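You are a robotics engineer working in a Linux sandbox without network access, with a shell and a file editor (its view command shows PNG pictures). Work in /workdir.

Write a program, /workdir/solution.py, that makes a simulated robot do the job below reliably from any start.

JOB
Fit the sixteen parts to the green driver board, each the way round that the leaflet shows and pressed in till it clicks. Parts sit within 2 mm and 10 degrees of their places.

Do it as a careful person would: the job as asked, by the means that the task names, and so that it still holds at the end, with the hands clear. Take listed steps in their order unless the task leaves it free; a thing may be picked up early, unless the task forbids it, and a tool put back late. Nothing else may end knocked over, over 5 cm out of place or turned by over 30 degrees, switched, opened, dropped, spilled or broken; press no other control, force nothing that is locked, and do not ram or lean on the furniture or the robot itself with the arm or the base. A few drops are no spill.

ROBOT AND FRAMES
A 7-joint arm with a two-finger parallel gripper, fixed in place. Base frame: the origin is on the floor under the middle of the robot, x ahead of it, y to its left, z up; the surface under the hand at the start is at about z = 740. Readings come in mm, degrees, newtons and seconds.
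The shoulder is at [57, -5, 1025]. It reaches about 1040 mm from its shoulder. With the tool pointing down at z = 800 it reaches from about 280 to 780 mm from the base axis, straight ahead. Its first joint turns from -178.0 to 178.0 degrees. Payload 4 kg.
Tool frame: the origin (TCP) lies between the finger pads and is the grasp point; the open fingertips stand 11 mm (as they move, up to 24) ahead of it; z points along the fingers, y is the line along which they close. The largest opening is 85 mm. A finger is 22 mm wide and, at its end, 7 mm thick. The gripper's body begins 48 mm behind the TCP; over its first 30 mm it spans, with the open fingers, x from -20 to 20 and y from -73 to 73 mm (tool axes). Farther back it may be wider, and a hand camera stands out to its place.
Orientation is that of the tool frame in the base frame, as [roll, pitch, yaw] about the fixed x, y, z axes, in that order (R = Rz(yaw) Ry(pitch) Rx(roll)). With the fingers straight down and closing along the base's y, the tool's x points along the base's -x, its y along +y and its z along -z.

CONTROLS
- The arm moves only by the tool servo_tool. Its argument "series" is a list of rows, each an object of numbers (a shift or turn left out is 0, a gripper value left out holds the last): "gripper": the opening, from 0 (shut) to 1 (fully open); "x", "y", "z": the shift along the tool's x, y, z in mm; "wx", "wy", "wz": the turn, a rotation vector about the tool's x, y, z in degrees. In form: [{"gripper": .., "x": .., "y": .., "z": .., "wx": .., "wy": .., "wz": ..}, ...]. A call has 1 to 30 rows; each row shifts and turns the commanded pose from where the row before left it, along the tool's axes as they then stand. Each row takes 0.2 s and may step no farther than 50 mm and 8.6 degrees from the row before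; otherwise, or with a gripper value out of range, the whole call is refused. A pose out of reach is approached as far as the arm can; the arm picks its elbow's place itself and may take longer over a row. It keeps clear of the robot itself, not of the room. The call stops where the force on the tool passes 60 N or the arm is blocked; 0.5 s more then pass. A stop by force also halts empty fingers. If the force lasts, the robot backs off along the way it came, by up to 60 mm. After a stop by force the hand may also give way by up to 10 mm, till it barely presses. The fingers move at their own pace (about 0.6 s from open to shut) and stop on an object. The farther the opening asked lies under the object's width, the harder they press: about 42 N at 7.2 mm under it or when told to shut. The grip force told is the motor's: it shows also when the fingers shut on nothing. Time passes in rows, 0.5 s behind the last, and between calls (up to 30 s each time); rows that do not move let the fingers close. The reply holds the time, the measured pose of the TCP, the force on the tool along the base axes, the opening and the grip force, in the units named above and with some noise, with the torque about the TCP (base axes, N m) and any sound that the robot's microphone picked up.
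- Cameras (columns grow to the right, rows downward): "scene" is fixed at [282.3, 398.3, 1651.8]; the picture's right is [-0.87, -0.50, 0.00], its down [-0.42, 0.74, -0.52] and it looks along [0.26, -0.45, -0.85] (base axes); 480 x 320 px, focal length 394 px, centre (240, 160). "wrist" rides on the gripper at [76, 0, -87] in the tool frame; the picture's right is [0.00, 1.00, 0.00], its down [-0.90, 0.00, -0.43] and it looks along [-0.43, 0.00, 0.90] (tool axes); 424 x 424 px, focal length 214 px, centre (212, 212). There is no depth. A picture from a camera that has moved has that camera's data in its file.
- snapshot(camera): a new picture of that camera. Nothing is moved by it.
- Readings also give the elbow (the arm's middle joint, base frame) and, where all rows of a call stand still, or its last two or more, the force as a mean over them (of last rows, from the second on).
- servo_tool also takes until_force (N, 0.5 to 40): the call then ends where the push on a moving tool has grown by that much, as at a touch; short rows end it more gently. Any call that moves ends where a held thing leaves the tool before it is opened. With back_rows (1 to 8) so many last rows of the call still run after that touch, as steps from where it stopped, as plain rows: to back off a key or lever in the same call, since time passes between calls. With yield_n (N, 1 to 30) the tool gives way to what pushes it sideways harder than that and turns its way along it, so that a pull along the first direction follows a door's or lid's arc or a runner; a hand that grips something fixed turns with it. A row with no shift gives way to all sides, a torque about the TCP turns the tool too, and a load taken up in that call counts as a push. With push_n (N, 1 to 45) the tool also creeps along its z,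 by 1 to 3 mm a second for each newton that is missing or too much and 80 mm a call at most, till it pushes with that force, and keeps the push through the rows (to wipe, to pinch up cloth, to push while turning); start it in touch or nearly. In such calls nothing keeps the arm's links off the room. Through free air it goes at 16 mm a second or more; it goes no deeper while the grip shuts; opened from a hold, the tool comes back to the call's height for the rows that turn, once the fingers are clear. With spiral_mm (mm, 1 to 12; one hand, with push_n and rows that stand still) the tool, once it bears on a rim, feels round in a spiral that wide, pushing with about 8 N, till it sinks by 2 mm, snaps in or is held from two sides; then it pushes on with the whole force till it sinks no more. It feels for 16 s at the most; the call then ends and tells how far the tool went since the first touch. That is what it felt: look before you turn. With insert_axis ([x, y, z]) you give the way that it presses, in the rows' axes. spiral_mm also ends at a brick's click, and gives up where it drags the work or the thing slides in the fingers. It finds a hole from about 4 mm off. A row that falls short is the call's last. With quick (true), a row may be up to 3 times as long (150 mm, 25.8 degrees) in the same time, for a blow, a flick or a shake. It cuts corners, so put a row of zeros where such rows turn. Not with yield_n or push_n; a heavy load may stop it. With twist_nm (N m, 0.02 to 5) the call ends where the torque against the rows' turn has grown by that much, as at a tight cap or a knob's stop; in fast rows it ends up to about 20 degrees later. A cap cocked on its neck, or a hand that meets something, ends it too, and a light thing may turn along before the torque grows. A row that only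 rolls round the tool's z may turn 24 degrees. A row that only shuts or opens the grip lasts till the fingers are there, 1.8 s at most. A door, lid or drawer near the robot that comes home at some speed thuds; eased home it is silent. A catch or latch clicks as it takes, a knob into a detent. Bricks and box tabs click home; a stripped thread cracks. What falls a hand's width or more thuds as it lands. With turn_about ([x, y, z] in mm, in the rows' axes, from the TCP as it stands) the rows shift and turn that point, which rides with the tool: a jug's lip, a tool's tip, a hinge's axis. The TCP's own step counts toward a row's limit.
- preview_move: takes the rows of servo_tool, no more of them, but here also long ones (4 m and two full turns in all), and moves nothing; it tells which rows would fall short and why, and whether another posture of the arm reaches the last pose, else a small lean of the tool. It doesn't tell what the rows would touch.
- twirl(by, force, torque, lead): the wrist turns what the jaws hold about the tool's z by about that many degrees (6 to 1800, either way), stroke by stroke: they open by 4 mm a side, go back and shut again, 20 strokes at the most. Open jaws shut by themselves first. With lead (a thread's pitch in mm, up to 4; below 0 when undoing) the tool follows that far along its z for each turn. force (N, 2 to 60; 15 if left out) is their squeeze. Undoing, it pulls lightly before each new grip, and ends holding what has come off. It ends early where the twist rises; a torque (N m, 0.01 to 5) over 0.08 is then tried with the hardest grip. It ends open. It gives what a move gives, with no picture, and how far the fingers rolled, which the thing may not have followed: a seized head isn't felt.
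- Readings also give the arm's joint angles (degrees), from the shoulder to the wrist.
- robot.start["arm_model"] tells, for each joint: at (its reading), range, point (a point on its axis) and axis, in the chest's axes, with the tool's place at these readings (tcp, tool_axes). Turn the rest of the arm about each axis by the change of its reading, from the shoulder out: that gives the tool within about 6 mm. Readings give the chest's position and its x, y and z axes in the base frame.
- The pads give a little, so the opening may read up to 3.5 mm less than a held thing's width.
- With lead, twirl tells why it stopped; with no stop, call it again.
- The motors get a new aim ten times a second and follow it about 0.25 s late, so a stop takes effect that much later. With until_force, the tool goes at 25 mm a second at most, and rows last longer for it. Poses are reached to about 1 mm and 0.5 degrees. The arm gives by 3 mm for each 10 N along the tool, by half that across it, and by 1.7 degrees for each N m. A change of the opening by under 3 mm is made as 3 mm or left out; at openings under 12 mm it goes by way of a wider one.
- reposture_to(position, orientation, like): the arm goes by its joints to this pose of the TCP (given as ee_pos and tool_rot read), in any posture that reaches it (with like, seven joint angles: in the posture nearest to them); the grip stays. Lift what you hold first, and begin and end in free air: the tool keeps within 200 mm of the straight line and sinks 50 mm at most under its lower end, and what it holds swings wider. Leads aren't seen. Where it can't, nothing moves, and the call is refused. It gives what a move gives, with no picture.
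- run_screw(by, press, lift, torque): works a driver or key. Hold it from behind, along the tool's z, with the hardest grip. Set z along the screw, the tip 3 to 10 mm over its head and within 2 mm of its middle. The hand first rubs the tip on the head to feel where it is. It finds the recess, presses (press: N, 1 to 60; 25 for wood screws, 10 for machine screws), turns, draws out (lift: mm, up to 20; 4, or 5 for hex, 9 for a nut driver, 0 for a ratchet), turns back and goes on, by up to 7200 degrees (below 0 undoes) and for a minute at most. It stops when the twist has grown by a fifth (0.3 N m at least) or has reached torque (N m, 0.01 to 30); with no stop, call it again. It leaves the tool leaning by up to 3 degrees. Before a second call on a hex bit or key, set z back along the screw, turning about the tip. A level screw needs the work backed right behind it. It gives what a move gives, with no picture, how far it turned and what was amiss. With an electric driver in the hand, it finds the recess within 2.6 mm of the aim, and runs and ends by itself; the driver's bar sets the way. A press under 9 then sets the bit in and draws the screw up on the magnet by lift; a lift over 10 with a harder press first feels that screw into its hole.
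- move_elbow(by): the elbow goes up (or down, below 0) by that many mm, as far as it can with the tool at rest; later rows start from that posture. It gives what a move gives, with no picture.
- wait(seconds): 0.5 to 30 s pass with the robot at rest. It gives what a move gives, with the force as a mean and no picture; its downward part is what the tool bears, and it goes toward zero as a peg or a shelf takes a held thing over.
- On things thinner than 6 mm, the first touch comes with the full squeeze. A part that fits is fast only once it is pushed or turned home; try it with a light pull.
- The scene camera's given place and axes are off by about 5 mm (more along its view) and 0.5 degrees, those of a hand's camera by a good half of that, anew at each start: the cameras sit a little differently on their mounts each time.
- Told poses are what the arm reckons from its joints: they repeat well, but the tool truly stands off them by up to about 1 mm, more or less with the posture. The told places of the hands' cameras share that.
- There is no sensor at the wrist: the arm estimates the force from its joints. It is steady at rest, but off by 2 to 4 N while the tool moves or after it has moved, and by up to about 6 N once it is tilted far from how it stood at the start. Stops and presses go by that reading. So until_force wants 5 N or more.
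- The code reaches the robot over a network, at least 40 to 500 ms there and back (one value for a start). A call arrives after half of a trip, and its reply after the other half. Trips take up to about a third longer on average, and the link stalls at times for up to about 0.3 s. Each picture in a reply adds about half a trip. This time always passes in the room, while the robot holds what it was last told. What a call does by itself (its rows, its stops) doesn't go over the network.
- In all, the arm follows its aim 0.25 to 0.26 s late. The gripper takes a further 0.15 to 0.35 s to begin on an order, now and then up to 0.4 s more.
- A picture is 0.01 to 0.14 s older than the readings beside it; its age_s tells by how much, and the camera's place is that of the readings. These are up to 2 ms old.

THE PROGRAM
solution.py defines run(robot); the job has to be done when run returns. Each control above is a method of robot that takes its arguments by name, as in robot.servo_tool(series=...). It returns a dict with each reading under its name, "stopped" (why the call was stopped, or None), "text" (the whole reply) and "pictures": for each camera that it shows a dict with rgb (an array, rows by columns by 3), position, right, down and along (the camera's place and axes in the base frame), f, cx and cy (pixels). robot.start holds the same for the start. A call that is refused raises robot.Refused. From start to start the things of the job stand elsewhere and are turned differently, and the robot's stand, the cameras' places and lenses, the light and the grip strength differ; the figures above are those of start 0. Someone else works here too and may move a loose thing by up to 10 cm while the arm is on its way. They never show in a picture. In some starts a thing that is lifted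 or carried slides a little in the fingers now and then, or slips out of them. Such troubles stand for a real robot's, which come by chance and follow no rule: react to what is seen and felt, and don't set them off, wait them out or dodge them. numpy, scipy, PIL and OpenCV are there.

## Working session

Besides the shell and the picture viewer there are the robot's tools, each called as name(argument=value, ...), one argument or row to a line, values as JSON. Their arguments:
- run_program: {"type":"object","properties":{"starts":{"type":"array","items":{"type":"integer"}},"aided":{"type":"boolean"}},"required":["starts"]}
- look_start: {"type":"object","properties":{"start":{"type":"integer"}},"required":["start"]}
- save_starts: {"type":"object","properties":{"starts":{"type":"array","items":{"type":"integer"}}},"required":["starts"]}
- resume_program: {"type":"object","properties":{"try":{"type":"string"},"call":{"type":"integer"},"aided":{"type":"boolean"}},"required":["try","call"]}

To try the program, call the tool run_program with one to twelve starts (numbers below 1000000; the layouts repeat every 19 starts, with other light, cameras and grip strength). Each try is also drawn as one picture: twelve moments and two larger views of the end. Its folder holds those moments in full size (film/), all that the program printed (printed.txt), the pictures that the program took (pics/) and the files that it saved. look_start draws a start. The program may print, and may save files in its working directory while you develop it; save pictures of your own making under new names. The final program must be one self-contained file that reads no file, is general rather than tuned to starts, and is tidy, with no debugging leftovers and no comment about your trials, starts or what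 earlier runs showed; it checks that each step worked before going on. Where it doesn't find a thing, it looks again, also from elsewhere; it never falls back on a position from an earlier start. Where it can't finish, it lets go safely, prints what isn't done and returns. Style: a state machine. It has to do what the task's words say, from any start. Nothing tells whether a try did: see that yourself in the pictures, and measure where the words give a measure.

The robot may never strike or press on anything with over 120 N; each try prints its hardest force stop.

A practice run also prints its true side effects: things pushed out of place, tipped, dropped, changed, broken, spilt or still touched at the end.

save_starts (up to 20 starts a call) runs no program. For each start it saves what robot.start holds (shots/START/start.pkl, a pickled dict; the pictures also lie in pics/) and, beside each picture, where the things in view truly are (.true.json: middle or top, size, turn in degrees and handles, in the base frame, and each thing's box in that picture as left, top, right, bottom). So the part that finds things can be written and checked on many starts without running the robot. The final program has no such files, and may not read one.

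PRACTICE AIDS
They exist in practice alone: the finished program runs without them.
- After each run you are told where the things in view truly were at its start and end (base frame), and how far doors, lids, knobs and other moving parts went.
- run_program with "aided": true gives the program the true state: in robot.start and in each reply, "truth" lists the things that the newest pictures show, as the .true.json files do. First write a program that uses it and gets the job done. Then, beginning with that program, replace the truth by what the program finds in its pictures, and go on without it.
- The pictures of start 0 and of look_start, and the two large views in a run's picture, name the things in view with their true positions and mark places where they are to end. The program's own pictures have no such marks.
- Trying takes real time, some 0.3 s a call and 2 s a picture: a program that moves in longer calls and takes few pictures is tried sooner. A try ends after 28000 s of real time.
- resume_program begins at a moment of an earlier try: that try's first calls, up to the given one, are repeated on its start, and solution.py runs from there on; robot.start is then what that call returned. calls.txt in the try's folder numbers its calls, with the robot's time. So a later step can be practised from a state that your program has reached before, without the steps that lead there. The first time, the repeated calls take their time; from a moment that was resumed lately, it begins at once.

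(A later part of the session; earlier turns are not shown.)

```bash
cd /workdir && cat src/h_arm.py && cat dev/trace.py && cat dev/build.sh
```

```text
# --------------------------------------------------------------------------- the arm's reach and the room it needs

UPPER_ARM, FOREARM, HAND = 421.0, 314.4, 309.5
SHOULDER = np.array([60.0, 0.0, 1025.0])
LIMITS = np.array([175, 126, 175, 145, 175, 117, 175.0])


def signed_angle(a, b, axis):
    return np.degrees(np.arctan2((np.cross(a, b) * axis).sum(-1), (a * b).sum(-1)))


def postures(axes, origins):
    """For tool poses: the joint angles, with the elbow up and the wrist bent either way, and how awkward they are."""
    hand = axes[:, :, 2]
    line = origins - HAND * hand - SHOULDER
    span = np.linalg.norm(line, axis=1, keepdims=True)
    line = line / span
    up = (Z - line * line[:, 2:]) / np.sqrt(1.0001 - line[:, 2:] ** 2)
    along = np.clip((UPPER_ARM ** 2 - FOREARM ** 2 + span ** 2) / (2 * span), -UPPER_ARM + 0.1, UPPER_ARM - 0.1)
    upper = line * along + up * np.sqrt(UPPER_ARM ** 2 - along ** 2)
    upper, fore, span = upper / UPPER_ARM, (line * span - upper) / FOREARM, span[:, 0]
    wrist_axis = np.cross(fore, hand)

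    def bend(a, b):
        return np.degrees(np.arccos(np.clip((a * b).sum(1), -1, 1)))

    joints = np.c_[np.degrees(np.arctan2(line[:, 1], line[:, 0])), bend(upper, Z), 0 * span, bend(upper, fore),
                   signed_angle(np.cross(upper, fore), wrist_axis, -fore), bend(fore, hand),
                   signed_angle(wrist_axis, -axes[:, :, 1], -hand)]
    flipped = joints * (1, 1, 1, 1, 1, -1, 1) - np.sign(joints) * (0, 0, 0, 0, 180, 0, 180)
    joints = np.stack([joints, flipped])
    room = LIMITS - np.abs(joints)
    bent = np.minimum(np.abs(joints[..., 5:6]) / 25, 1)
    room[..., 4::2] = room[..., 4::2] * bent + 25 * (1 - bent)
    cost = ((np.maximum(22 - room, 0) / 12) ** 2).sum(2) + (bent[..., 0] * joints[..., 4] / 110) ** 4
    cost += 2 * (1 - bent[..., 0]) + (np.maximum(span - 685, 0) / 25) ** 2
    return joints, np.where((room.min(2) > 5) & (span > 300) & (span < 722), cost, np.inf)


def awkwardness(axes, origins):
    return postures(axes, origins)[1].min(0)


def strain_along(axes, origins, start):
    """How awkward the joints get as they follow these poses from the start angles."""
    (joints, costs), total = postures(axes, origins), 0
    for step in range(1, len(axes)):
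        jumps = np.abs(joints[:, step] - start)[:, 4:].sum(1)
        start, total = joints[jumps.argmin(), step], total + min(costs[jumps.argmin(), step], 25) / (len(axes) - 1) + 12 * (jumps.min() > 220)
    return total


def pointing_down(yaw, lean=(0, 0, 0)):
    """Tool axes: the fingers down and the camera on the side of yaw, then turned by the level rotation vector lean."""
    return turn(lean) @ turn(yaw * Z) @ np.diag([1.0, -1.0, -1.0])


def yaw_and_lean(axes):
    lean = swing(-Z, axes[:, 2])
    side = lean.T @ axes[:, 0]
    return math.degrees(math.atan2(side[1], side[0])), turn_of(lean)


def leaning(angle, bearing):
    """The lean that points the fingers towards this bearing."""
    return angle * (turn(bearing * Z) @ -Y)


def bearing_of(point):
    return math.degrees(math.atan2(point[1], point[0] - SHOULDER[0]))


def lattice(solids, step):
    """Points on the surfaces of boxes."""
    points = []
    for solid in solids:
        grid = np.stack(np.meshgrid(*(np.linspace(a, b, 1 + math.ceil((b - a) / step)) for a, b in zip(solid.lo, solid.hi))), -1).reshape(-1, 3)
        grid = grid[((grid == solid.lo) | (grid == solid.hi)).any(1)]
        if solid.form == "round":
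            grid[:, :2] *= (np.abs(grid[:, :2]).max(1) / np.maximum(np.linalg.norm(grid[:, :2], axis=1), 1))[:, None]
        points.append(grid)
    return np.vstack(points).astype("f4")


@functools.cache
def hand_points(gap, slack, sparse=False):
    """Points on the fingers, as they open from this gap by slack on each side, and on the rest of the hand."""
    inner, outer, tip = gap / 2, gap / 2 + slack, pad_tip(gap)
    fingers = pair(lambda s: [Solid("grey", 11, (s * inner, s * (outer + 7)), (tip - 27, tip)),
                              Solid("black", 7.5, (s * (outer + 7), s * (outer + 14.5)), (tip - 27, tip - 7))])
    rest = [*pair(lambda s: [Solid("black", 11, (s * inner, s * (outer + 17)), (-18, tip - 27))]),
            Solid("black", 20, min(outer + 34, 73), (-48, -18)), Solid("black", 20, 73, (-95, -48)),
            Solid("black", (-55, -20), 18, (-122, -85)), Solid("black", (20, 98), 22, (-117, -85)), Solid("black", (30, 81), 45, (-168, -145))]
    wrist = [Solid("black", 38, 38, (-145, -90), "round"), Solid("white", 47, 47, (-355, -145), "round")]
    if sparse:
        return lattice(fingers, 999), np.vstack([lattice(rest, 999), *(solid.tips()[::3] for solid in wrist)]).astype("f4")
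    return lattice(fingers, 3.2), np.vstack([lattice(rest, 9.5), lattice(wrist, 19)])


class Obstacles:
    """The relief, widened a little for the fingers and more for the rest of the hand."""

    def __init__(self, relief):
        self.exact, self.fine, self.coarse = relief, relief.widened(1), relief.widened(5)

    @staticmethod
    def room(relief, points, axes, origins):
        """For each pose, how far these points stay above the relief."""
        axes, origins, step = axes.astype("f4"), origins.astype("f4"), 1 + 150000 // len(points)
        return np.concatenate([np.zeros(0)] + [relief.clearance(points @ axes[i:i + step].transpose(0, 2, 1) + origins[i:i + step, None])
                                               for i in range(0, len(axes), step)])


def routes(start, joints, goal, points, obstacles, margin):
    """Lists of tool poses that lead from start to goal with the points a margin above the obstacles, the easiest first."""
    (yaw, lean), (last_yaw, last_lean) = yaw_and_lean(start.R), yaw_and_lean(goal.R)
    ends = np.array([[bearing_of(p.t), math.hypot(*(p.t - SHOULDER)[:2]), p.t[2]] for p in (start, goal)])
    shortest, options = (last_yaw - yaw + 180) % 360 - 180, []
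    for spin, (inward, upright) in itertools.product((shortest, shortest - math.copysign(360, shortest)), ((0, 0), (60, 1), (150, 1), (-80, 1))):
        count = 1 + int(max(abs(spin) / 7, np.linalg.norm(last_lean - lean) / 7, np.linalg.norm(goal.t - start.t) / 25, 8 * (inward != 0)))
        share = np.linspace(0, 1, count + 1)
        bulge = np.sin(math.pi * share)
        axes = np.array([pointing_down(yaw + s * spin, (lean + s * (last_lean - lean)) * (1 - upright * b)) for s, b in zip(share, bulge)])
        bearing, radius, z = (ends[0] + share[:, None] * (ends[1] - ends[0]) - np.outer(bulge, inward * Y)).T
        origins = np.c_[SHOULDER[0] + radius * np.cos(np.radians(bearing)), radius * np.sin(np.radians(bearing)), z]
        options.append((count / 10 + abs(inward) / 30 + upright + strain_along(axes, origins, joints), axes, origins))
    for _, axes, origins in sorted(options, key=lambda option: option[0]):
        lift = np.maximum(margin - obstacles.room(obstacles.coarse, points, axes, origins), 0)
        needed = ndimage.maximum_filter1d(np.where(lift > 0, origins[:, 2] + lift, 0), 3)
        origins[:, 2] = np.maximum(origins[:, 2], np.minimum(np.maximum.accumulate(needed), np.maximum.accumulate(needed[::-1])[::-1]))
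        if lift.max() < 250:
            yield [Pose(R, t) for R, t in zip(axes, origins)] + [goal]


# --------------------------------------------------------------------------- moving the arm

GAPS = ((0, 5.9, 10.1, 16.8, 26.1, 37.8, 50.7, 67.9, 84.6), (0, 0.06, 0.12, 0.2, 0.3, 0.45, 0.6, 0.8, 1))
OPEN = GAPS[0][-1]
TOUCH = 6.0


class Arm:
    """The robot's controls, with the commanded pose (aim) and the latest readings."""

    def __init__(self, robot):
        self.robot, self.reply = robot, robot.start
        self.aim, self.mount, self.clicks = self.measured(), Pose(), 0

    @property
    def gap(self):
        return self.reply["finger_gap"]

    def measured(self):
        return Pose(Rotation.from_euler("xyz", self.reply["tool_rot"], degrees=True).as_matrix(), self.reply["ee_pos"])

    def note(self, reply):
        self.reply = reply
        self.clicks += "snap" in str(reply.get("heard"))
        return not reply["stopped"]

    def servo(self, rows, **options):
        return self.note(self.robot.servo_tool(series=rows, **options))

    def rows(self, poses, step, angle=8):
        """Rows of at most step mm that lead through the poses, in tenths as the robot takes them, and the aim after each."""
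        rows, aims = [], [self.aim]
        for pose in poses:
            count = math.ceil(max(np.linalg.norm(pose.t - aims[-1].t) / step, aims[-1].angle_to(pose) / angle) - 0.02)
            for left in range(count, 0, -1):
                rest = aims[-1].inv() @ pose
                row = np.round(np.r_[rest.t, turn_of(rest.R)] / left, 1)
                rows.append(dict(zip(("x", "y", "z", "wx", "wy", "wz"), row.tolist())))
                aims.append(aims[-1] @ Pose(turn(row[3:]), row[:3]))
        return rows, aims

    def can_follow(self, poses):
        stride = 1 + len(poses) // 28
        rows = self.rows(poses[::-stride][::-1], 500, 90)[0]
        with contextlib.suppress(self.robot.Refused):
            return not rows or "short" not in self.robot.preview_move(series=rows)["text"]
        return False

    def follow(self, poses, step=40, rest=1, gap=None, **options):
        """Moves through the poses and rests for some rows. Tells whether the last one was reached."""
        rows, aims = self.rows(poses, step)
        rows, aims = rows + [{"x": 0.0} for _ in range(rest)], aims[1:] + aims[-1:] * rest
        if gap is not None and rows:
            rows[0]["gripper"] = float(np.interp(gap, *GAPS))
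        for first in range(0, len(rows), 30):
            if not self.servo(rows[first:first + 30], **options):
                self.aim = self.measured()
                return False
            self.aim = aims[first:first + 30][-1]
        if rest > 1 and np.linalg.norm(self.measured().t - self.aim.t) > 2 or self.measured().angle_to(self.aim) > 4:
            self.servo([{"x": 0.0}] * 3)
        error = self.aim.inv() @ self.measured()
        if np.linalg.norm(error.t) > (5 if rest > 1 else 12) or error.angle_to(Pose()) > 4:
            self.aim = self.measured()
            return False
        if rest > 1 and not options:
            self.aim = self.aim @ Pose(turn(turn_of(error.R) / 3), error.t / 3)
        return True

    def shift(self, shift, step=15, **options):
        return self.follow([self.aim.shifted(shift)], step, **options)

    def travel(self, goal, obstacles, load=None, gap=None, margin=14):
        """Goes to a pose over the obstacles, with the points of a held part (in the tool frame) as load."""
        points = np.vstack([*hand_points(round(max(self.gap, gap or 0) / 4) * 4, 2), *([] if load is None else [load])]).astype("f4")
        for last in (False, True):
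            poses = next(filter(self.can_follow, itertools.islice(routes(self.aim, self.reply["joint angles"], goal, points, obstacles, margin), 4)), None)
            if poses and (poses[0].t[2] < self.aim.t[2] + 6 or self.follow(poses[:1], 25, rest=0)) and self.follow(poses, rest=2, gap=gap):
                return True
            if last or load is not None and self.gap < 2.5:
                return False
            self.reposture(goal, points, obstacles)

    def reposture(self, goal, points, obstacles):
        """Rises well clear of everything and takes, by the joints, the usual posture above the goal."""
        stops = []
        for pose in (self.aim, goal):
            inward = SHOULDER[:2] + unit((pose.t - SHOULDER)[:2]) * np.clip(np.linalg.norm((pose.t - SHOULDER)[:2]), 420, 560)
            stops.append(Pose(pose.R, (*inward, max(pose.t[2], BOARD_TOP + 110 - (points @ pose.R[2]).min()))))
        self.shift(np.clip(25 - obstacles.coarse.clearance(self.aim @ points), 0, 70) * Z)
        self.follow(stops[:1])
        yaw, lean = yaw_and_lean(goal.R)
        for axes in (goal.R, pointing_down(yaw, lean / 2), pointing_down(bearing_of(goal.t))):
            joints, awkward = postures(axes[None], stops[1].t[None])
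            if np.isfinite(awkward.min()):
                with contextlib.suppress(self.robot.Refused):
                    angles = Rotation.from_matrix(axes).as_euler("xyz", degrees=True)
                    self.note(self.robot.reposture_to(position=stops[1].t.tolist(), orientation=angles.tolist(), like=joints[awkward.argmin(), 0].tolist()))
                    self.aim = self.measured()
                    return

    def reach(self, goal, step=4, **options):
        """Moves gently to a pose, until it touches something."""
        return self.follow([goal], step, until_force=TOUCH, **options)

    def trim(self, goal, point):
        """Brings a point of the tool frame level with its place at the goal. The arm moves in steps of a mm, so tilts do the rest."""
        for _ in range(4):
            tool = self.measured()
            error, lever = (goal @ point - tool @ point) * (1, 1, 0), tool.R[2] @ point
            if np.linalg.norm(error) < 0.16:
                break
            if np.linalg.norm((goal.t - tool.t)[:2]) > 0.75:
                self.reach(Pose(goal.R, self.aim.t + (goal.t - tool.t) * (0.8, 0.8, 0)), rest=2)
            elif abs(lever) > 12:
                self.reach(Pose(turn(np.degrees(np.cross(Z, error) / lever)) @ self.aim.R, self.aim.t), rest=2)

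    def withdraw(self, shift):
        """Moves away from something that the tool has pressed on, and takes the pose that it gets to as its aim."""
        self.shift(shift * 0.4, 4, rest=0)
        self.shift(shift * 0.6, rest=2)
        self.aim = self.measured()

    def open(self, gap):
        self.servo([{"gripper": float(np.interp(gap, *GAPS))}])

    def push(self, direction, force, rows=12, **options):
        """Presses along a direction with this force. Tells whether something clicked."""
        clicks = self.clicks
        self.servo([{"x": 0.0}] * rows, push_n=force, insert_axis=(self.aim.R.T @ direction).tolist(), **options)
        self.aim = self.measured()
        return self.clicks > clicks

    def look(self):
        """A wrist picture, taken when the arm has come to rest."""
        before = self.measured()
        for _ in range(3):
            view = View(self.robot.snapshot(camera="wrist")["pictures"]["wrist"], self.gap, self.mount)
            if np.linalg.norm(view.tool.t - before.t) < 0.7 and view.tool.angle_to(before) < 0.5:
                break
            before = view.tool
        return view


# ======== development trace
import pickle, time, traceback, sys
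LOG=open('x.txt','w');np.set_printoptions(precision=1,suppress=True,linewidth=200)
def say(*a): print(*a,file=LOG,flush=True)
class Spy:
    def __init__(s,r): s.r,s.start,s.Refused,s.n,s.pics=r,r.start,r.Refused,globals().get('CALL0',0),0
    def __getattr__(s,name):
        def f(**k):
            s.n+=1;o=getattr(s.r,name)(**k)
            if name=='snapshot':
                s.pics+=1;s.truth=o.get('truth')
                if o.get('heard'): say('    #%d snap heard'%s.n,o['heard'])
                return o
            if name=='preview_move': s.text=o['text'];return o
            st=(o['stopped'] or '').replace('; the commanded pose is now the measured one','').replace('the force on the tool changed by as much as was asked','TOUCH').split('; the comm')[0]
            if st or o.get('heard') or name=='reposture_to' or 'push_n' in k: say('    #%d'%s.n,name[:5],{a:b for a,b in k.items() if a in('push_n','spiral_mm')} or '',np.array(o['ee_pos']),'F',np.array(o['force']),'gap',o['finger_gap'],st,o.get('heard') or '')
            s.last=o;return o
        return f
EV=[]
def P(p): return (p.R,p.t)
def wrap(owner,name,after):
    f=owner[name] if isinstance(owner,dict) else getattr(owner,name)
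    def g(*a,**k):
        r=f(*a,**k);after(r,*a,**k);return r
    owner.__setitem__(name,g) if isinstance(owner,dict) else setattr(owner,name,g)
G=globals()
def tl(R): return '%+d'%(angle_between(R[:,2],-Z)*np.sign(R[2,0]+1e-6))
def _look(v,arm): v.n=arm.robot.n;v.force=arm.reply['force'];EV.append(('view',v.n,arm.gap,P(arm.mount),arm.robot.truth))
wrap(Arm,'look',_look)
def _study(r,job,part,views):
    if r: b=r[0];say('   study',part.kind,len(views),b.middle,'tilt%d'%angle_between(b.pose.R[:,2],Z),'sup%d mis%.2f lead%.2f so%.2f'%(b.support,b.misfit,lead(r),b.stands_out()));EV.append(('study',[v.n for v in views],b.kind,P(b.pose)))
wrap(Job,'study',_study)
def _inhand(r,kind,ev,hold,others):
    h=ev.view.tool.inv()@r[0].pose;m=SHAPES[kind].middle
    say('   #%d hand'%ev.view.n,h@m-hold@m,turn_of(h.R@hold.R.T),'sup%d mis%.2f'%(r[0].support,r[0].misfit),'gap',ev.view.gap,'MOVED' if r[1] else '');EV.append(('hand',ev.view.n,kind,P(r[0].pose),P(hold)))
wrap(G,'in_hand',_inhand)
def _fb(r,views,board,softs,*a,**k):
    if views: EV.append(('board',[v.n for v in views],P(r[0]),P(board),r[2]))
    d=r[0].t-board.t;w=turn_of(r[0].R@board.R.T)
    if len(views)>1 or r[2]>.33 or np.linalg.norm(d)>1.2 or np.linalg.norm(w)>1: say('   board',len(views),d,w,'mis%.2f'%r[2])
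wrap(G,'fit_board',_fb)
def _obs(r,job):
    if not r[1]: o=job.offset(r[0].tool@job.hold);say('      offset',np.round(o.t,2).tolist(),turn_of(o.R),'F',np.array(job.arm.reply['force']));EV.append(('offset',r[0].n,job.socket.kind,P(o),job.misses,P(job.board@Pose(job.twin,job.socket.mouth.t)),P(r[0].tool)))
wrap(Job,'observe',_obs)
wrap(Plan,'first_grasp',lambda r,pl,pose,*a:say('   grasp',r and ('%.1f w%.1f s%.1f tilt%s'%(r[0],r[2],r[3],tl((pose@r[1]).R)))))
wrap(G,'rough_grasp',lambda r,part,*a:say('   rough',r and ('%.1f w%.1f tilt%s'%(r[0],r[2],tl((part.pose@r[1]).R)))))
wrap(Plan,'staging',lambda r,pl,hold,*a:say('   staging %.1f'%r[0],r[1] and (r[1].t,'down',-r[1].R[2],tl((r[1]@hold.inv()).R))))
wrap(G,'spot_parts',lambda r,*a:r and say('   spotted',[(p.kind[:6],p.middle.round().astype(int).tolist()) for p in r]))
wrap(Arm,'can_follow',lambda r,arm,poses:r or say('   cannot',arm.aim.t,tl(arm.aim.R),np.array(arm.reply['joint angles']),'->',poses[-1].t,tl(poses[-1].R),arm.robot.text[17:90]))
_S=Sighting.__init__
def _sight(s,*a):
    _S(s,*a);who=sys._getframe(1).f_code.co_name
    if who in('pick','verify'):
        j=sys._getframe(1).f_locals['self'];EV.append((who,[v.n for v in s.views],s.kind,P(s.pose)))
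        say('   #%d seen'%s.views[-1].n,*((s.middle-j.part.middle,) if who=='pick' else (j.offset(s.pose).t,turn_of(j.offset(s.pose).R))),'sup%d mis%.2f'%(s.support,s.misfit))
Sighting.__init__=_sight
def light(p): return p and (p.kind,P(p.pose),p.support,p.misfit)
def run(robot):
    spy=Spy(robot);job=Job(spy);state=job.survey;t0=time.time();STATES={}
    if G.get('PROFILE'): import cProfile;prof=cProfile.Profile(time.process_time);prof.enable()
    if 'RESTORE' in G: state=RESTORE(job)
    try:
        while state:
            if state.__name__=='choose':
                STATES[spy.n]=dict(board=P(job.board),mount=P(job.arm.mount),aim=P(job.arm.aim),loose=[light(p) for p in job.loose],fitted={SOCKETS.index(s):P(p) for s,p in job.fitted.items()},
                    tray=P(job.ground.tray),leaflet=P(job.ground.leaflet));STATES['ground']=(job.ground.open,job.ground.relief.heights.astype('i2'))
            say('#%d t%d %s'%(spy.n,job.arm.reply['t'],state.__name__.upper()),(job.socket.kind,SOCKETS.index(job.socket)) if state.__name__ in('inspect','seek') else '')
            state=state()
            if 'HOOK' in G: state=HOOK(job,state)
            if time.time()-t0>G.get('BUDGET',3000) and state and state.__name__ in('choose','inspect','seek','survey'): say('OUT OF TIME');state=job.leave
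            pickle.dump((EV,STATES),open('ev.pkl','wb'))
    except Exception: say(traceback.format_exc());print(traceback.format_exc()[-600:])
    if G.get('PROFILE'): prof.disable();prof.dump_stats('prof.out')
    import resource;print('MB',resource.getrusage(0).ru_maxrss//1024,end=' ')
    print('fitted',len(job.fitted),'calls',spy.n,'pics',spy.pics,'real %d cpu %d sim %d'%(time.time()-t0,time.process_time(),job.arm.reply['t']),'fails',{SOCKETS.index(k[1]):v for k,v in job.tries.items() if isinstance(k,tuple) and k[0]=='failures' and v})
#!/bin/bash
# usage: build.sh [final | extra python lines]
cd /workdir
if [ "$1" = final ]; then cat src/*.py > solution.py; else cat src/*.py dev/trace.py > solution.py; printf '%s\n' "$@" >> solution.py; fi
python3 -c "import ast;ast.parse(open('solution.py').read())" && wc -l solution.py
```

```bash
cd /workdir && cat src/a_head.py src/b_shape.py src/c_things.py
```

```text
import collections
import contextlib
import functools
import itertools
import math

import cv2
import numpy as np
from scipy import ndimage, optimize, spatial
from scipy.spatial.transform import Rotation

cv2.setNumThreads(1)


# --------------------------------------------------------------------------- geometry

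X, Y, Z = np.eye(3)


def turn(vector):
    """Rotation matrix of a rotation vector in degrees."""
    return cv2.Rodrigues(np.radians(np.asarray(vector, float)))[0]


def turn_of(matrix):
    """Rotation vector, in degrees, of a rotation matrix."""
    return Rotation.from_matrix(matrix).as_rotvec(degrees=True)


def unit(vector):
    return vector / np.linalg.norm(vector)


def angle_between(a, b):
    return math.degrees(math.acos(np.clip(unit(a) @ unit(b), -1, 1)))


def swing(a, b):
    """The shortest rotation that takes direction a to direction b."""
    axis = np.cross(a, b)
    if np.linalg.norm(axis) < 1e-6:
        axis = np.cross(a, X if abs(unit(a)[0]) < 0.9 else Y)
    return turn(unit(axis) * angle_between(a, b))


def skew(v):
    return np.array([[0, -v[2], v[1]], [v[2], 0, -v[0]], [-v[1], v[0], 0]])


class Pose:
    """A rigid frame: axes as the columns of R, origin t in mm."""

    def __init__(self, R=None, t=(0, 0, 0)):
        self.R = np.eye(3) if R is None else np.asarray(R, float)
        self.t = np.asarray(t, float)

    def __matmul__(self, other):
        if isinstance(other, Pose):
            return Pose(self.R @ other.R, self.R @ other.t + self.t)
        return np.asarray(other, float) @ self.R.T + self.t

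    def inv(self):
        return Pose(self.R.T, -self.R.T @ self.t)

    def shifted(self, shift):
        return Pose(self.R, self.t + shift)

    def nudged(self, twist):
        """Shifted by twist[:3] and turned about its own origin by twist[3:] (radians, outer axes)."""
        return Pose(turn(np.degrees(twist[3:])) @ self.R, self.t + twist[:3])

    def angle_to(self, other):
        return math.degrees(math.acos(np.clip((np.sum(self.R * other.R) - 1) / 2, -1, 1)))


CORNERS = np.array(list(itertools.product((0, 1), repeat=3)), bool)


def corners(lo, hi):
    return np.where(CORNERS, np.asarray(hi, float)[..., None, :], np.asarray(lo, float)[..., None, :])


# --------------------------------------------------------------------------- shapes

COLOURS = {
    "black": (39, 36, 34), "grey": (80, 76, 73), "metal": (145, 134, 124), "white": (190, 181, 170),
    "gold": (118, 84, 34), "yellow": (187, 142, 34), "orange": (170, 87, 32), "red": (162, 47, 40),
    "maroon": (105, 33, 28), "purple": (72, 39, 76), "navy": (49, 50, 77), "blue": (47, 66, 116), "green": (56, 107, 58),
}
MATERIALS = list(COLOURS)
FACES = 12
NORMALS = np.array([-X, X, -Y, Y, -Z, Z])
SECTORS = np.radians((np.arange(FACES - 2) + 0.5) * 360 / (FACES - 2) - 180)
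ROUND_NORMALS = np.vstack([-Z, Z, np.c_[np.cos(SECTORS), np.sin(SECTORS), 0 * SECTORS]])


class Solid:
    """A box, an upright cylinder ("round"), a box turned by 45 degrees ("diamond") or a row of pins."""

    def __init__(self, material, x, y, z, form="box", pins=None):
        spans = [(-s, s) if np.isscalar(s) else s for s in (x, y, z)]
        self.lo, self.hi = np.sort(np.array(spans, float)).T
        self.material, self.form, self.pins = material, form, pins

    def shifted(self, shift):
        return Solid(self.material, *zip(self.lo + shift, self.hi + shift), self.form, self.pins)

    def tips(self):
        """The corners, or for a round solid points on its two rims."""
        if self.form == "box":
            return corners(self.lo, self.hi)
        bearings = np.radians(np.arange(0, 360, 22.5 if self.form == "round" else 90))
        ring = np.array([(math.cos(b), math.sin(b), z) for b in bearings for z in (-1, 1)])
        return (self.lo + self.hi + ring * (self.hi - self.lo)) / 2

    def hit(self, origin, rays, inverse):
        """Ray lengths to this solid (inf for a miss) and the faces that the rays meet."""
        middle, half = (self.lo + self.hi) / 2, (self.hi - self.lo) / 2
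        o = (origin - middle).astype("f4")
        half = half.astype("f4")
        if self.form == "diamond":
            eighth = turn(45 * Z).astype("f4")
            o, half = eighth @ o, half * np.float32([0.7071, 0.7071, 1])
            inverse = 1 / (np.tensordot(eighth, rays, 1) + 1e-9)
        base = inverse * -o[:, None, None]
        spread = np.abs(inverse) * half[:, None, None]
        near, far = base - spread, base + spread
        if self.form == "round":
            a = rays[0] ** 2 + rays[1] ** 2 + 1e-9
            b = (o[0] * rays[0] + o[1] * rays[1]) / a
            root = b * b - (o[0] ** 2 + o[1] ** 2 - half[0] ** 2) / a
            chord = np.sqrt(np.maximum(root, 0))
            length = np.maximum(-b - chord, near[2])
            inside = (root > 0) & (length < np.minimum(chord - b, far[2]))
            bearing = np.arctan2(o[1] + length * rays[1], o[0] + length * rays[0])
            sector = np.minimum((bearing / np.pi + 1) / 2 * (FACES - 2), FACES - 3).astype("i2")
            face = np.where(length == near[2], rays[2] < 0, 2 + sector)
        else:
            length = np.maximum(np.maximum(near[0], near[1]), near[2])
            leave = np.minimum(np.minimum(far[0], far[1]), far[2])
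            inside = length < leave
            face = np.where(length == near[2], 4 + int(o[2] > 0), np.where(length == near[1], 2 + int(o[1] > 0), int(o[0] > 0)))
            if self.pins:
                count, width = self.pins
                axis = int(half[1] > half[0])
                pitch = (2 * half[axis] - width) / (count - 1)
                a, b = ((o[axis] + half[axis] + t * rays[axis]) / pitch for t in (length, leave))
                inside &= np.floor(np.maximum(a, b)) > np.minimum(a, b) - width / pitch
        return np.where(inside & (length > 0), length, np.inf), face


class Shape:
    """A rigid set of solids that can be drawn as a camera sees it."""

    def __init__(self, solids):
        self.solids = solids
        self.corners = corners([s.lo for s in solids], [s.hi for s in solids])
        self.lo, self.hi = self.corners.min((0, 1)), self.corners.max((0, 1))
        self.middle = (self.lo + self.hi) / 2
        self.radius = np.linalg.norm(self.hi - self.lo) / 2
        self.material = np.repeat([MATERIALS.index(s.material) for s in solids], FACES)
        self.normals = np.vstack([ROUND_NORMALS if s.form == "round" else np.tile(NORMALS, (2, 1)) for s in solids])

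    def hull(self):
        return spatial.ConvexHull(np.vstack([s.tips() for s in self.solids]))

    def tips(self):
        return self.hull.points[self.hull.vertices]

    def window(self, view, pose, margin):
        """The pixel window (left, top, right, bottom) round the shape, or None if it is out of sight."""
        uv, depth = view.project(pose @ self.corners.reshape(-1, 3))
        if depth.min() < 20:
            return None
        lo = np.maximum(np.floor(uv.min(0) - margin), 0).astype(int)
        hi = np.minimum(np.ceil(uv.max(0) + margin), view.size).astype(int)
        return (*lo, *hi) if (hi - lo).min() > 2 * margin else None

    def may_cover(self, view, pose, window):
        uv, depth = view.project(pose @ corners(self.lo, self.hi))
        return depth.max() > 10 and (uv.min(0) < window[2:]).all() and (uv.max(0) > window[:2]).all()

    def draw(self, view, pose, window, fine=1):
        """Face numbers (-1 for none) and depths in a window, with fine x fine rays to a pixel."""
        left, top, right, bottom = window
        row, column = np.ogrid[:(bottom - top) * fine, :(right - left) * fine]
        u = left + (column + (row % fine + 0.5) / fine) / fine
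        v = top + (row + 1 - (column % fine + 0.5) / fine) / fine
        camera = pose.inv() @ view.camera
        x, y = ((u - view.centre[0]) / view.f).astype("f4"), ((v - view.centre[1]) / view.f).astype("f4")
        axes = camera.R.astype("f4")[:, :, None, None]
        rays = axes[:, 0] * x + axes[:, 1] * y + axes[:, 2]
        inverse = 1 / (rays + np.float32(1e-9))
        label, depth = np.full(x.shape, -1, "i4"), np.full(x.shape, np.inf, "f4")
        uv, ahead = view.project(pose @ self.corners)
        uv[ahead.min(1) < 10, :2] = (left, top), (right, bottom)
        uv = np.clip(uv, -1e5, 1e5)
        first = np.maximum((uv.min(1) - (left, top)) * fine - 1, 0).astype(int)
        last = np.minimum((uv.max(1) - (left, top)) * fine + 2, x.shape[::-1]).astype(int)
        for number, (solid, a, b) in enumerate(zip(self.solids, first, last)):
            if b[0] > a[0] and b[1] > a[1]:
                part = np.s_[..., a[1]:b[1], a[0]:b[0]]
                length, face = solid.hit(camera.t, rays[part], inverse[part])
                nearer = length < depth[part]
                np.copyto(depth[part], length, where=nearer)
                np.copyto(label[part], face + number * FACES, where=nearer)
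        return label, depth


# --------------------------------------------------------------------------- the parts and the board
#
# A part's origin lies at its pin tips, and its axes are those of the board when it is fitted as the leaflet shows.
# The board's x runs to the right and its y up in the leaflet's view from above; z = 0 is the top of the sockets.

def pair(make):
    return [solid for side in (1, -1) for solid in make(side)]


def header(length, row, reach, count):
    """The two pin rows under a module, along x."""
    return pair(lambda s: [Solid("black", length, (s * row - 1.27, s * row + 1.27), (6, 8.5)),
                           Solid("gold", reach, (s * row - 0.35, s * row + 0.35), (0, 10.6), pins=(count, 0.8))])


def fuse(colour):
    return [Solid(colour, 9.4, 1.75, (6.1, 17.6)), Solid(colour, 9.4, 2.4, (17.6, 19)),
            Solid("metal", 7.3, 0.35, (0, 6.1), pins=(2, 5.2))]


SHAPES = {kind: Shape(solids) for kind, solids in {
    "controller": [Solid("blue", 21.7, 9, (8.4, 10.1)), *header(18.65, 7.6, 16.7, 14),
                   Solid("metal", (-23.8, -14.4), 4, (10.1, 13.8)), Solid("black", 4.75, 4.75, (10.1, 11.2), "diamond"),
                   Solid("white", (8, 12.1), 1.85, (10.1, 12.1)), Solid("black", (15.15, 18.85), 2.75, (10.1, 11.3))],
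    "chip": [Solid("black", 17.8, 6.9, (6, 10.2)), Solid("white", (-16.1, -10.9), 2.6, (9.8, 10.6), "round"),
             Solid("metal", (-7.2, 14.2), 1.1, (9.8, 10.5), pins=(11, 1.3)),
             *pair(lambda s: [Solid("metal", 16.7, (s * 7.7, s * 8.1), (0, 6), pins=(14, 0.9)),
                              Solid("metal", 17.1, (s * 6.9, s * 8.1), (5.4, 8.6), pins=(14, 1.4))])],
    "capacitor": [Solid("navy", 7.8, 7.8, (6, 29.6), "round"), Solid("metal", 6.4, 6.4, (28, 29.8), "round"),
                  Solid("white", (-4.8, 8.1), 6.45, (6.1, 29.55), "round"), Solid("white", (3.8, 7.5), 2.8, (28, 29.9)),
                  Solid("metal", 4.1, 0.45, (0, 6), pins=(2, 0.7))],
    "power module": [Solid("maroon", 21.15, 10.15, (8.5, 10.35)), *header(18.65, 8.8, 16.8, 14),
                     Solid("metal", (-20.05, -12.05), 4, (10.35, 20), "round"), Solid("black", (-10.5, -1.3), 4.4, (10.35, 14.2)),
                     Solid("black", (1, 13.05), 5.8, (10.35, 17)), Solid("blue", (14.8, 19.6), 4.65, (10.35, 20.1))],
    "driver": [Solid("purple", 7.55, 10.05, (8.45, 10.25)), Solid("gold", 4.7, (-0.45, 9.35), (10.25, 20.6)),
               Solid("white", 2.1, (-8.8, -4.6), (10.25, 12.1), "round"),
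               *pair(lambda s: [Solid("black", (s * 5.1, s * 7.55), 9.9, (6, 8.45)),
                                Solid("gold", (s * 5.9, s * 6.65), 8.3, (0, 10.6), pins=(8, 0.9))])],
    "plug": [Solid("green", 7.8, (-7.35, 5.3), (6.1, 19.7)), Solid("green", 6.8, 3.8, (0, 6.1)),
             Solid("black", 6.8, (-7.6, -7.3), (9, 15.9), pins=(3, 3.6)),
             *[Solid("metal", (x - 1.5, x + 1.5), (-3, 0), (18.7, 20.1), "round") for x in (-5, 0, 5)]],
    "relay": [Solid("orange", 14.2, 6.25, (9.2, 31.7)), Solid("black", 14.2, 6.25, (6.2, 9.2)),
              *pair(lambda s: [Solid("metal", 11, (s * 3.65, s * 4.15), (0, 6.2), pins=(4, 2.6))])],
    "yellow fuse": fuse("yellow"),
    "red fuse": fuse("red"),
}.items()}


def twins(kind):
    """The turns of a part after which it looks and fits the same."""
    return [np.eye(3), turn(180 * Z)] if kind in ("relay", "yellow fuse", "red fuse") else [np.eye(3)]


def socket_shape(colour, x, y, bar=0.0):
    """An open box of these half sizes, with a bar between its two grooves."""
    solids = [Solid("gold", x - 2.4, y - 2.4, (-6.9, -6.4))]
    for outer, inner, top in ((0, 1.25, 0), (1.25, 2.4, -0.6)):
        solids += pair(lambda s: [Solid(colour, x - outer, (s * (y - outer), s * (y - inner)), (-6.9, top)),
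                                  Solid(colour, (s * (x - outer), s * (x - inner)), y - inner, (-6.9, top))])
    if bar:
        solids.append(Solid(colour, *((x - 2.4, bar) if x > y else (bar, y - 2.4)), (-6.9, 0)))
    return Shape(solids)


class Socket:
    """A place on the board for one kind of part."""

    def __init__(self, kind, x, y, shape):
        self.kind, self.shape = kind, shape
        self.mouth, self.home = Pose(t=(x, y, 0)), Pose(t=(x, y, -6))


SQUARE = np.array([(1, 1, 0), (-1, 1, 0), (-1, -1, 0), (1, -1, 0)])
BOARD_SHAPE = Shape([Solid("grey", (-124, 126), 80, (-24, -13)), Solid("green", (-107, 109), 70, (-13, -7))])
BOARD_UNDERSIDE = np.vstack([*np.linspace((1, 0, -22) + SQUARE * (125, 80, 0), (1, 0, -22) + np.roll(SQUARE, 1, 0) * (125, 80, 0), 200),
                             *[(1, 0, -24) + corner * (113, 68, 0) + SQUARE * 7 for corner in SQUARE]])
COLUMNS = (-89, -49, -9, 31)
SOCKETS = [
    Socket("controller", -81, 44, socket_shape("black", 21.75, 11.05, 5.65)),
    Socket("chip", -25, 44, socket_shape("black", 20.4, 11.1, 5.65)),
    Socket("capacitor", 85, 46, socket_shape("black", 7, 3.5)),
    Socket("power module", 33, 44, socket_shape("black", 21.8, 12.45, 6.95)),
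    *[Socket("driver", x, -10, socket_shape("black", 9.9, 12.95, 4.45)) for x in COLUMNS],
    *[Socket("plug", x, -54, socket_shape("green", 9.85, 6.8)) for x in COLUMNS],
    Socket("yellow fuse", 95, 14, socket_shape("yellow", 10.2, 3.7)),
    Socket("red fuse", 67, 14, socket_shape("red", 10.2, 3.7)),
    *[Socket("relay", 81, y, socket_shape("black", 13.75, 7.3, 1.95)) for y in (-18, -54)],
]
```

```bash
cd /workdir && cat src/d_fit.py src/e_board.py
```

```text
# --------------------------------------------------------------------------- pictures and pose fitting

CAMERA_IN_TOOL = Pose(np.array([[0, 1, 0], [-0.9026, 0, -0.4305], [-0.4305, 0, 0.9026]]).T, (76, 0, -87))
PALETTE = np.array(list(COLOURS.values()), "f4")


def pad_tip(gap):
    """How far the fingertips stand ahead of the TCP at this opening."""
    return 24.0 - 57.2 + math.sqrt(57.2 ** 2 - (gap / 2 - 5.5) ** 2)


def pad_shape(gap):
    """The two finger pads in the tool frame, as they show in pictures."""
    g, x, z = gap / 2, (-10.95, 9.55), (pad_tip(gap) - 36.4, pad_tip(gap) - 0.4)
    return Shape(pair(lambda s: [Solid("black", x, (s * g, s * (g + 2.25)), z), Solid("grey", x, (s * (g + 2.25), s * (g + 7.8)), z)]))


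def link_shape(gap):
    """The links behind the pads and the palm, as far as the wrist camera can see them."""
    g, tip = gap / 2, pad_tip(gap)
    return Shape([Solid("black", 20, 40, (-70, -46)),
                  *pair(lambda s: [Solid("black", 8, (s * (g + 7.6), s * (g + 15)), (tip - 45, tip - 7)),
                                   Solid("black", 20, (s * (g + 2), s * (g + 30)), (tip - 55, tip - 36)),
                                   Solid("black", 20, (s * g / 2, s * 75), (-70, tip - 46))])])


@functools.lru_cache(64)
def finger_depths(gap, mount, f, size):
    """The depth of the gripper in each pixel of a wrist picture."""
    lens = Lens(CAMERA_IN_TOOL @ mount, f, size)
    return np.minimum(*(shape(gap).draw(lens, Pose(), (0, 0, *size))[1] for shape in (pad_shape, link_shape)))


class Lens:
    """A pinhole camera."""

    def __init__(self, camera, f, size):
        self.camera, self.f, self.size, self.centre = camera, f, size, np.array(size) / 2

    def project(self, points):
        q = (points - self.camera.t) @ self.camera.R
        return q[..., :2] / np.maximum(q[..., 2:], 1e-3) * self.f + self.centre, q[..., 2]

    def rays(self, uv):
        """Directions, of depth 1, through these pixel positions."""
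        xy = (np.asarray(uv, float) - self.centre) / self.f
        return xy @ self.camera.R[:, :2].T + self.camera.R[:, 2]

    def on_level(self, uv, z):
        rays = self.rays(uv)
        return self.camera.t + rays * (z - self.camera.t[2]) / rays[..., 2:]


class View(Lens):
    """A wrist picture; mount is the camera's true pose in its told frame."""

    def __init__(self, picture, gap, mount=Pose()):
        u, _, vt = np.linalg.svd(np.c_[picture["right"], picture["down"], picture["along"]])
        self.told, self.rgb = Pose(u @ vt, picture["position"]), np.asarray(picture["rgb"])
        super().__init__(self.told, picture["f"], self.rgb.shape[1::-1])
        self.centre = np.array([picture["cx"], picture["cy"]])
        self.tool, self.gap = self.told @ CAMERA_IN_TOOL.inv(), gap
        self.remount(mount)

    def remount(self, mount):
        self.mount, self.camera = mount, self.told @ mount
        self.fingers = finger_depths(round(self.gap), mount, self.f, self.size)

    def nearest(self, bodies, window, fingers=True):
        """The depth, in a window, of the nearest of the fingers and these shapes at their poses."""
        depth = self.fingers[window[1]:window[3], window[0]:window[2]] + (0 if fingers else np.inf)
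        for shape, pose in bodies:
            if shape.may_cover(self, pose, window):
                depth = np.minimum(depth, shape.draw(self, pose, window)[1])
        return depth


def blur(image, sigma):
    return cv2.GaussianBlur(image, (0, 0), sigma, borderType=cv2.BORDER_REPLICATE).reshape(image.shape)


def grow(mask, pixels):
    disc = cv2.getStructuringElement(cv2.MORPH_ELLIPSE, (2 * pixels + 1,) * 2)
    return cv2.dilate(mask.astype("u1"), disc) > 0


class Patch:
    """A shape drawn over its part of a picture, with the colours of faces and backdrop fitted to the picture."""

    LENS_BLUR = 0.45

    def __init__(self, view, shape, pose, window, others=(), soft=0.7, fine=2, stiffness=1.0, fingers=True):
        left, top, right, bottom = self.window = window
        self.view, self.shape, self.pose, self.fine = view, shape, pose, fine
        self.sigma = math.hypot(soft, self.LENS_BLUR)
        crop = np.s_[top:bottom, left:right]
        raw = view.rgb[crop].astype("f4")
        self.seen = blur(raw, soft)
        reach = int(round(1 + 1.5 * soft))

        label, depth = shape.draw(view, pose, window, fine)
        self.faces = np.unique(label[label >= 0])
        self.shares = self.spread(label)
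        self.cover = self.shares.sum(2)
        depth = depth.reshape(bottom - top, fine, right - left, fine).min((1, 3))
        body = np.isfinite(depth)
        self.depth = np.where(body, depth, cv2.erode(depth, np.ones((2 * reach + 3,) * 2, "u1")))

        other = view.nearest(others, window, fingers)
        hidden = grow(other < np.where(body, depth - 0.5, self.depth + 12), reach - 1)
        self.used = grow(body, reach) & ~hidden & np.isfinite(self.depth)
        self.shown = float(self.cover[~hidden].sum())
        if self.shown < 12:
            return

        outside = (~grow(body, reach - 1) & ~hidden).astype("f4")[..., None]
        sums = np.dstack([raw * outside, outside])
        sums = blur(sums, 1.3 * soft + 0.3) + 0.01 * blur(sums, 3 * soft + 1) + 1e-5 * sums.mean((0, 1))
        self.backdrop = sums[..., :3] / (sums[..., 3:] + 1e-12)

        shares = self.shares[self.used]
        target = (self.seen - (1 - self.cover[..., None]) * self.backdrop)[self.used]
        nominal = PALETTE[shape.material[self.faces]]
        nominal = nominal * (0.85 + 0.15 * (shape.normals[self.faces] @ pose.R[2]))[:, None].astype("f4")
        guess = shares @ nominal
        nominal *= np.clip((guess * target).sum() / ((guess * guess).sum() + 1e-6), 0.6, 2)
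        self.solver = np.linalg.inv(shares.T @ shares + stiffness * np.eye(len(nominal), dtype="f4"))
        self.colours = self.solver @ (shares.T @ target + stiffness * nominal)
        self.error = target - shares @ self.colours
        self.weight = 1 / (1 + (self.error ** 2).sum(1) / 30 ** 2)
        self.misfit = -float(np.log(self.weight).mean())

    def spread(self, label):
        """The share that each visible face has in each pixel, blurred like the picture."""
        rows, columns = np.nonzero(label >= 0)
        height, width, count = label.shape[0] // self.fine, label.shape[1] // self.fine, max(len(self.faces), 1)
        face = np.minimum(np.searchsorted(self.faces, label[rows, columns]), count - 1)
        index = (rows // self.fine * width + columns // self.fine) * count + face
        shares = np.bincount(index, minlength=height * width * count).astype("f4") / self.fine ** 2
        return blur(shares.reshape(height, width, count), self.sigma)

    def slopes(self):
        """How the drawn pixels change with a twist of the pose: an array of pixels x colours x 6."""
        painted = self.shares @ self.colours
        rows, columns = np.nonzero(self.used)
        gradient = []
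        for dx, dy in ((1, 0), (0, 1)):
            of_paint, of_cover = (cv2.Sobel(a, cv2.CV_32F, dx, dy, ksize=1, scale=0.5)[rows, columns] for a in (painted, self.cover))
            gradient.append(of_paint - of_cover[:, None] * self.backdrop[rows, columns])
        view, depth = self.view, self.depth[rows, columns][:, None]
        uv = np.c_[columns + self.window[0], rows + self.window[1]] + 0.5
        xy = (uv - view.centre) / view.f
        arm = view.camera.t + view.rays(uv) * depth - self.pose.t
        self.centre = self.pose.t + arm.mean(0)
        slopes = 0
        for axis in (0, 1):
            shift = (view.camera.R[:, axis] - xy[:, axis:axis + 1] * view.camera.R[:, 2]) * view.f / depth
            slopes = slopes - gradient[axis][:, :, None] * np.hstack([shift, np.cross(arm, shift)])[:, None, :]
        return slopes

    def equations(self, wary=False):
        """Normal equations of the twist, scaled so that their inverse is roughly a covariance.

        Wary ones do not trust what the picture tells about distance and lean, which shading falsifies.
        """
        slopes, shares = self.slopes().reshape(-1, 18), self.shares[self.used]
        slopes = slopes - shares @ (self.solver @ (shares.T @ slopes))
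        weighted = (slopes * (self.weight / 30 ** 2)[:, None]).reshape(-1, 6)
        matrix, vector = weighted.T @ slopes.reshape(-1, 6), weighted.T @ self.error.ravel()
        if wary:
            sight = Pose(swing(Z, self.centre - self.view.camera.t), self.centre)
            damping = np.eye(6) + matrix @ np.linalg.inv(information(sight, self.pose.t, (0.12, 0.12, 3), (5, 5, 0.6)))
            matrix, vector = np.linalg.solve(damping, matrix), np.linalg.solve(damping, vector)
        return matrix, vector


def patch_of(view, shape, pose, others=(), soft=0.7, **options):
    window = shape.window(view, pose, int(4 + 3 * soft))
    if window is None:
        return None
    patch = Patch(view, shape, pose, window, others, soft, **options)
    return patch if patch.shown >= 12 else None


def lever(origin, point):
    """Turns a twist about origin into the same twist about point."""
    matrix = np.eye(6)
    matrix[:3, 3:] = -skew(point - origin)
    return matrix


def information(frame, origin, shifts, angles):
    """The information matrix, for twists about origin, of these deviations along and about the axes of frame."""
    chain = np.kron(np.eye(2), frame.R.T) @ lever(origin, frame.t)
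    return chain.T @ np.diag(1 / np.r_[shifts, np.radians(angles)] ** 2) @ chain


def twist_to(pose, goal):
    return np.r_[goal.t - pose.t, np.radians(turn_of(goal.R @ pose.R.T))]


# --------------------------------------------------------------------------- finding the board

TABLE, TRAY, FOAM, BOARD_TOP = 740.0, 749.0, 755.0, 773.0
BOARD_MISFIT = 0.5
CELL = 4.0
FIELD = np.stack(np.meshgrid(np.arange(240, 1040, CELL), np.arange(-680, 800, CELL), indexing="ij"), -1)


def tones(rgb):
    """Log brightness and the two log colour ratios (red and blue against green)."""
    logs = np.log(np.asarray(rgb, "f4") + 14)
    return np.stack([logs.mean(-1), logs[..., 0] - logs[..., 1], logs[..., 2] - logs[..., 1]], -1)


def sample(image, uv):
    return cv2.remap(image, (uv - 0.5).astype("f4"), None, cv2.INTER_LINEAR)


def from_above(views, z, test):
    """For each cell of the field at height z, the share of the views in which its colour passes the test."""
    votes = weights = 1e-3
    for view in views:
        uv, depth = view.project(np.dstack([FIELD, np.full(FIELD.shape[:2], z)]))
        clear = (~grow(np.isfinite(view.fingers), 6)).astype("f4")
        weight = sample(clear, uv) * (depth > 50) * (200 / np.maximum(depth, 50)) ** 2
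        votes = votes + weight * sample(test(tones(blur(view.rgb, 1))).astype("f4"), uv)
        weights = weights + weight
    return (votes / (weights + 0.02)).astype("f4")


def best_match(image, boxes, yaws, reach):
    """Where a pattern of weighted rectangles (weight, x, y, half x, half y) fits the field best: place, yaw, score."""
    steps = np.arange(-(reach // CELL), reach // CELL + 1) * CELL
    grid = np.stack(np.meshgrid(steps, steps, indexing="ij"), -1)
    best = (None, None, -math.inf)
    for yaw in yaws:
        local, pattern = grid @ turn(yaw * Z)[:2, :2], 0
        for weight, *box in boxes:
            pattern = pattern + weight * np.clip((box[2:] - np.abs(local - box[:2])) / CELL + 0.5, 0, 1).prod(-1)
        scores = cv2.filter2D(image, -1, pattern.astype("f4"), borderType=cv2.BORDER_CONSTANT) / np.maximum(pattern, 0).sum()
        cell = np.unravel_index(scores.argmax(), scores.shape)
        if scores[cell] > best[2]:
            best = (FIELD[cell], yaw, scores[cell])
    return best


def is_green(tone):
    return (tone[..., 1] < -0.15) & (tone[..., 2] < -0.1)


def spot_board(views):
    """The rough pose of the board, from its green with the sockets as holes in it; None if it is not in the views."""
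    green = from_above(views, BOARD_TOP - 5, is_green)
    boxes = [(2, 0, 0, 108, 70), (-1, 0, 0, 122, 84)]
    boxes += [(-3, *s.mouth.t[:2], *s.shape.hi[:2]) for s in SOCKETS if s.kind != "plug"]
    _, yaw, _ = best_match(green, boxes, range(0, 360, 6), 150)
    place, yaw, score = best_match(green, boxes, yaw + np.arange(-4, 5), 150)
    return Pose(turn(yaw * Z), (*place, BOARD_TOP)) if score > 0.3 else None


def sockets_in_view(view, board):
    """The sockets whose middles the view shows, the nearest first."""
    uv, depth = view.project(board @ np.array([s.mouth.t for s in SOCKETS]))
    inside = ((uv > 0) & (uv < view.size)).all(1) & (depth < 300)
    return [SOCKETS[i] for i in np.argsort(depth) if inside[i] and view.fingers[int(uv[i, 1]), int(uv[i, 0])] > depth[i]]


def outline_equations(view, board, socket, fitted, others, reach=14):
    """Normal equations of a socket's twist from where its outline matches a hole in the green, within reach pixels."""
    pose = board @ socket.mouth
    bodies = [(socket.shape, pose)] + ([(SHAPES[socket.kind], board @ fitted[socket])] if socket in fitted else [])
    window = socket.shape.window(view, pose, 2 * reach)
    if window is None or socket.kind == "plug":
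        return None
    crop = np.s_[window[1]:window[3], window[0]:window[2]]
    body = np.any([shape.draw(view, at, window)[0] >= 0 for shape, at in bodies], 0)
    clear = ~grow(np.isfinite(view.nearest(others, window)), 3)
    if (body & clear).sum() < 0.6 * body.sum() or not body.any():
        return None
    holes = np.where(is_green(tones(blur(view.rgb[crop], 0.8))), -1, 1) * clear
    pattern = 2.0 * body - grow(body, 4)
    scores = cv2.matchTemplate(np.pad(holes, reach).astype("f4"), pattern.astype("f4"), cv2.TM_CCORR)
    scores = blur(scores, 1.2)
    offset = np.array(np.unravel_index(scores.argmax(), scores.shape))[::-1] - reach
    uv, depth = view.project(pose.t)
    xy = (uv - view.centre) / view.f
    slopes = np.hstack([(view.camera.R[:, :2] - np.outer(view.camera.R[:, 2], xy)).T * view.f / depth, np.zeros((2, 3))])
    return slopes, offset


def fit_board(views, board, softs, fitted={}, others=(), calibrate=False, limit=10):
    """Refines the board's pose and, if asked, the camera's mount. Gives the pose, the mount and the mean misfit.

    Each entry of softs is one step: a blur for a fit of the sockets' faces, or None for a match of their outlines.
    fitted maps a socket to the pose of its part on the board, and others are the shapes and poses of things in the way.
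    """
    mount, misfits = views[0].mount, [1.0]
    for soft in softs:
        prior = np.diag([0.05] * 3 + [300.0] * 3 + ([0.05] * 3 + [1e4] * 3) * calibrate)
        bodies = [(SHAPES[s.kind], board @ pose) for s, pose in fitted.items()] + list(others)
        matrix, vector, misfits, rows, offsets = prior.copy(), np.zeros(len(prior)), [1.0], [], []
        for view in views:
            sockets = sorted(sockets_in_view(view, board), key=lambda s: s in fitted)
            for socket in sockets[:limit] if soft else sockets:
                pose = board @ socket.mouth
                chain = lever(board.t, pose.t)
                if calibrate:
                    chain = np.hstack([chain, -lever(view.camera.t, pose.t) @ np.kron(np.eye(2), view.told.R)])
                if soft is None:
                    if match := outline_equations(view, board, socket, fitted, others):
                        rows.append(match[0] @ chain)
                        offsets.append(match[1])
                elif patch := patch_of(view, socket.shape, pose, bodies, soft, stiffness=2 + 4 * soft ** 2):
                    a, b = patch.equations()
                    matrix += chain.T @ a @ chain
                    vector += chain.T @ b
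                    misfits.append(patch.misfit)
            if calibrate and soft and view in views[:5]:
                pads = patch_of(view, pad_shape(view.gap), view.tool, [(link_shape(view.gap), view.tool)], soft, stiffness=2 + 4 * soft ** 2, fingers=False)
                chain = np.hstack([np.zeros((6, 6)), -lever(view.camera.t, view.tool.t) @ np.kron(np.eye(2), view.told.R)])
                a, b = pads.equations()
                matrix += chain.T @ a @ chain
                vector += chain.T @ b
        step = np.linalg.solve(matrix, vector)
        for scale in (8, 4, 2, 1.5, 1.5) if rows else ():
            weights = 1 / (1 + ((offsets - np.array(rows) @ step) ** 2).sum(1) / scale ** 2)
            step = np.linalg.solve(prior + np.einsum("n,nij,nik->jk", weights, rows, rows), np.einsum("n,nij,ni->j", weights, rows, offsets))
        board = board.nudged(step[:6])
        if calibrate:
            mount = mount.nudged(step[6:])
            for view in views:
                view.remount(mount)
    return board, mount, float(np.median(misfits))


def adjust_board(views, board, socket, fitted, others):
    """The board's pose, which is known but for a little, as the views show it around a socket. Also gives the sockets' misfits."""
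    known, mouth = board, board @ socket.mouth
    prior = information(mouth, known.t, (1.2, 1.2, 0.4), (0.2, 0.2, 0.5))
    for soft in (2.2, 1.5, 1, 0.7, 0.7):
        bodies = [(SHAPES[s.kind], board @ pose) for s, pose in fitted.items()] + list(others)
        terms, misfits = [], []
        for view in views:
            for near in sorted(sockets_in_view(view, board), key=lambda s: np.linalg.norm(s.mouth.t - socket.mouth.t) + 60 * (s in fitted))[:9]:
                pose = board @ near.mouth
                if patch := patch_of(view, near.shape, pose, bodies, soft, stiffness=2 + 4 * soft ** 2):
                    (a, b), chain = patch.equations(wary=True), lever(board.t, pose.t)
                    terms.append((chain.T @ a @ chain, chain.T @ b, 0.3 if near in fitted else 1))
                    misfits.append(patch.misfit)
        weights = np.array([trust for _, _, trust in terms])
        for _ in range(3):
            step = np.linalg.solve(prior + sum(w * a for w, (a, _, _) in zip(weights, terms)),
                                   prior @ twist_to(board, known) + sum(w * b for w, (_, b, _) in zip(weights, terms)))
            weights = [trust / (1 + (b - a @ step) @ np.linalg.solve(a + 1e-3 * prior, b - a @ step) / 6) for a, b, trust in terms]
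        board = board.nudged(step)
    return board, misfits


def pressed(board, point, relief):
    """The pose into which the board tips, where it juts out over the tray, while this point of it is pressed."""
    bottom, points = BOARD_SHAPE.lo[2], board @ BOARD_UNDERSIDE
    floor = relief.under(points) + relief.clearance(points) - (BOARD_UNDERSIDE[:, 2] - bottom)
    load = 0.88 * (board @ point) + 0.12 * board.t
    plane = optimize.linprog([*load[:2], 1], -np.c_[points[:, :2], np.ones(len(points))], -floor, bounds=(None, None)).x
    normal, foot = unit(np.array([*-plane[:2], 1])), board @ (0, 0, bottom)
    if angle_between(normal, board.R[:, 2]) < 1.5:
        return board
    return Pose(swing(board.R[:, 2], normal) @ board.R, (*foot[:2], plane @ (*foot[:2], 1))) @ Pose(t=(0, 0, -bottom))
```

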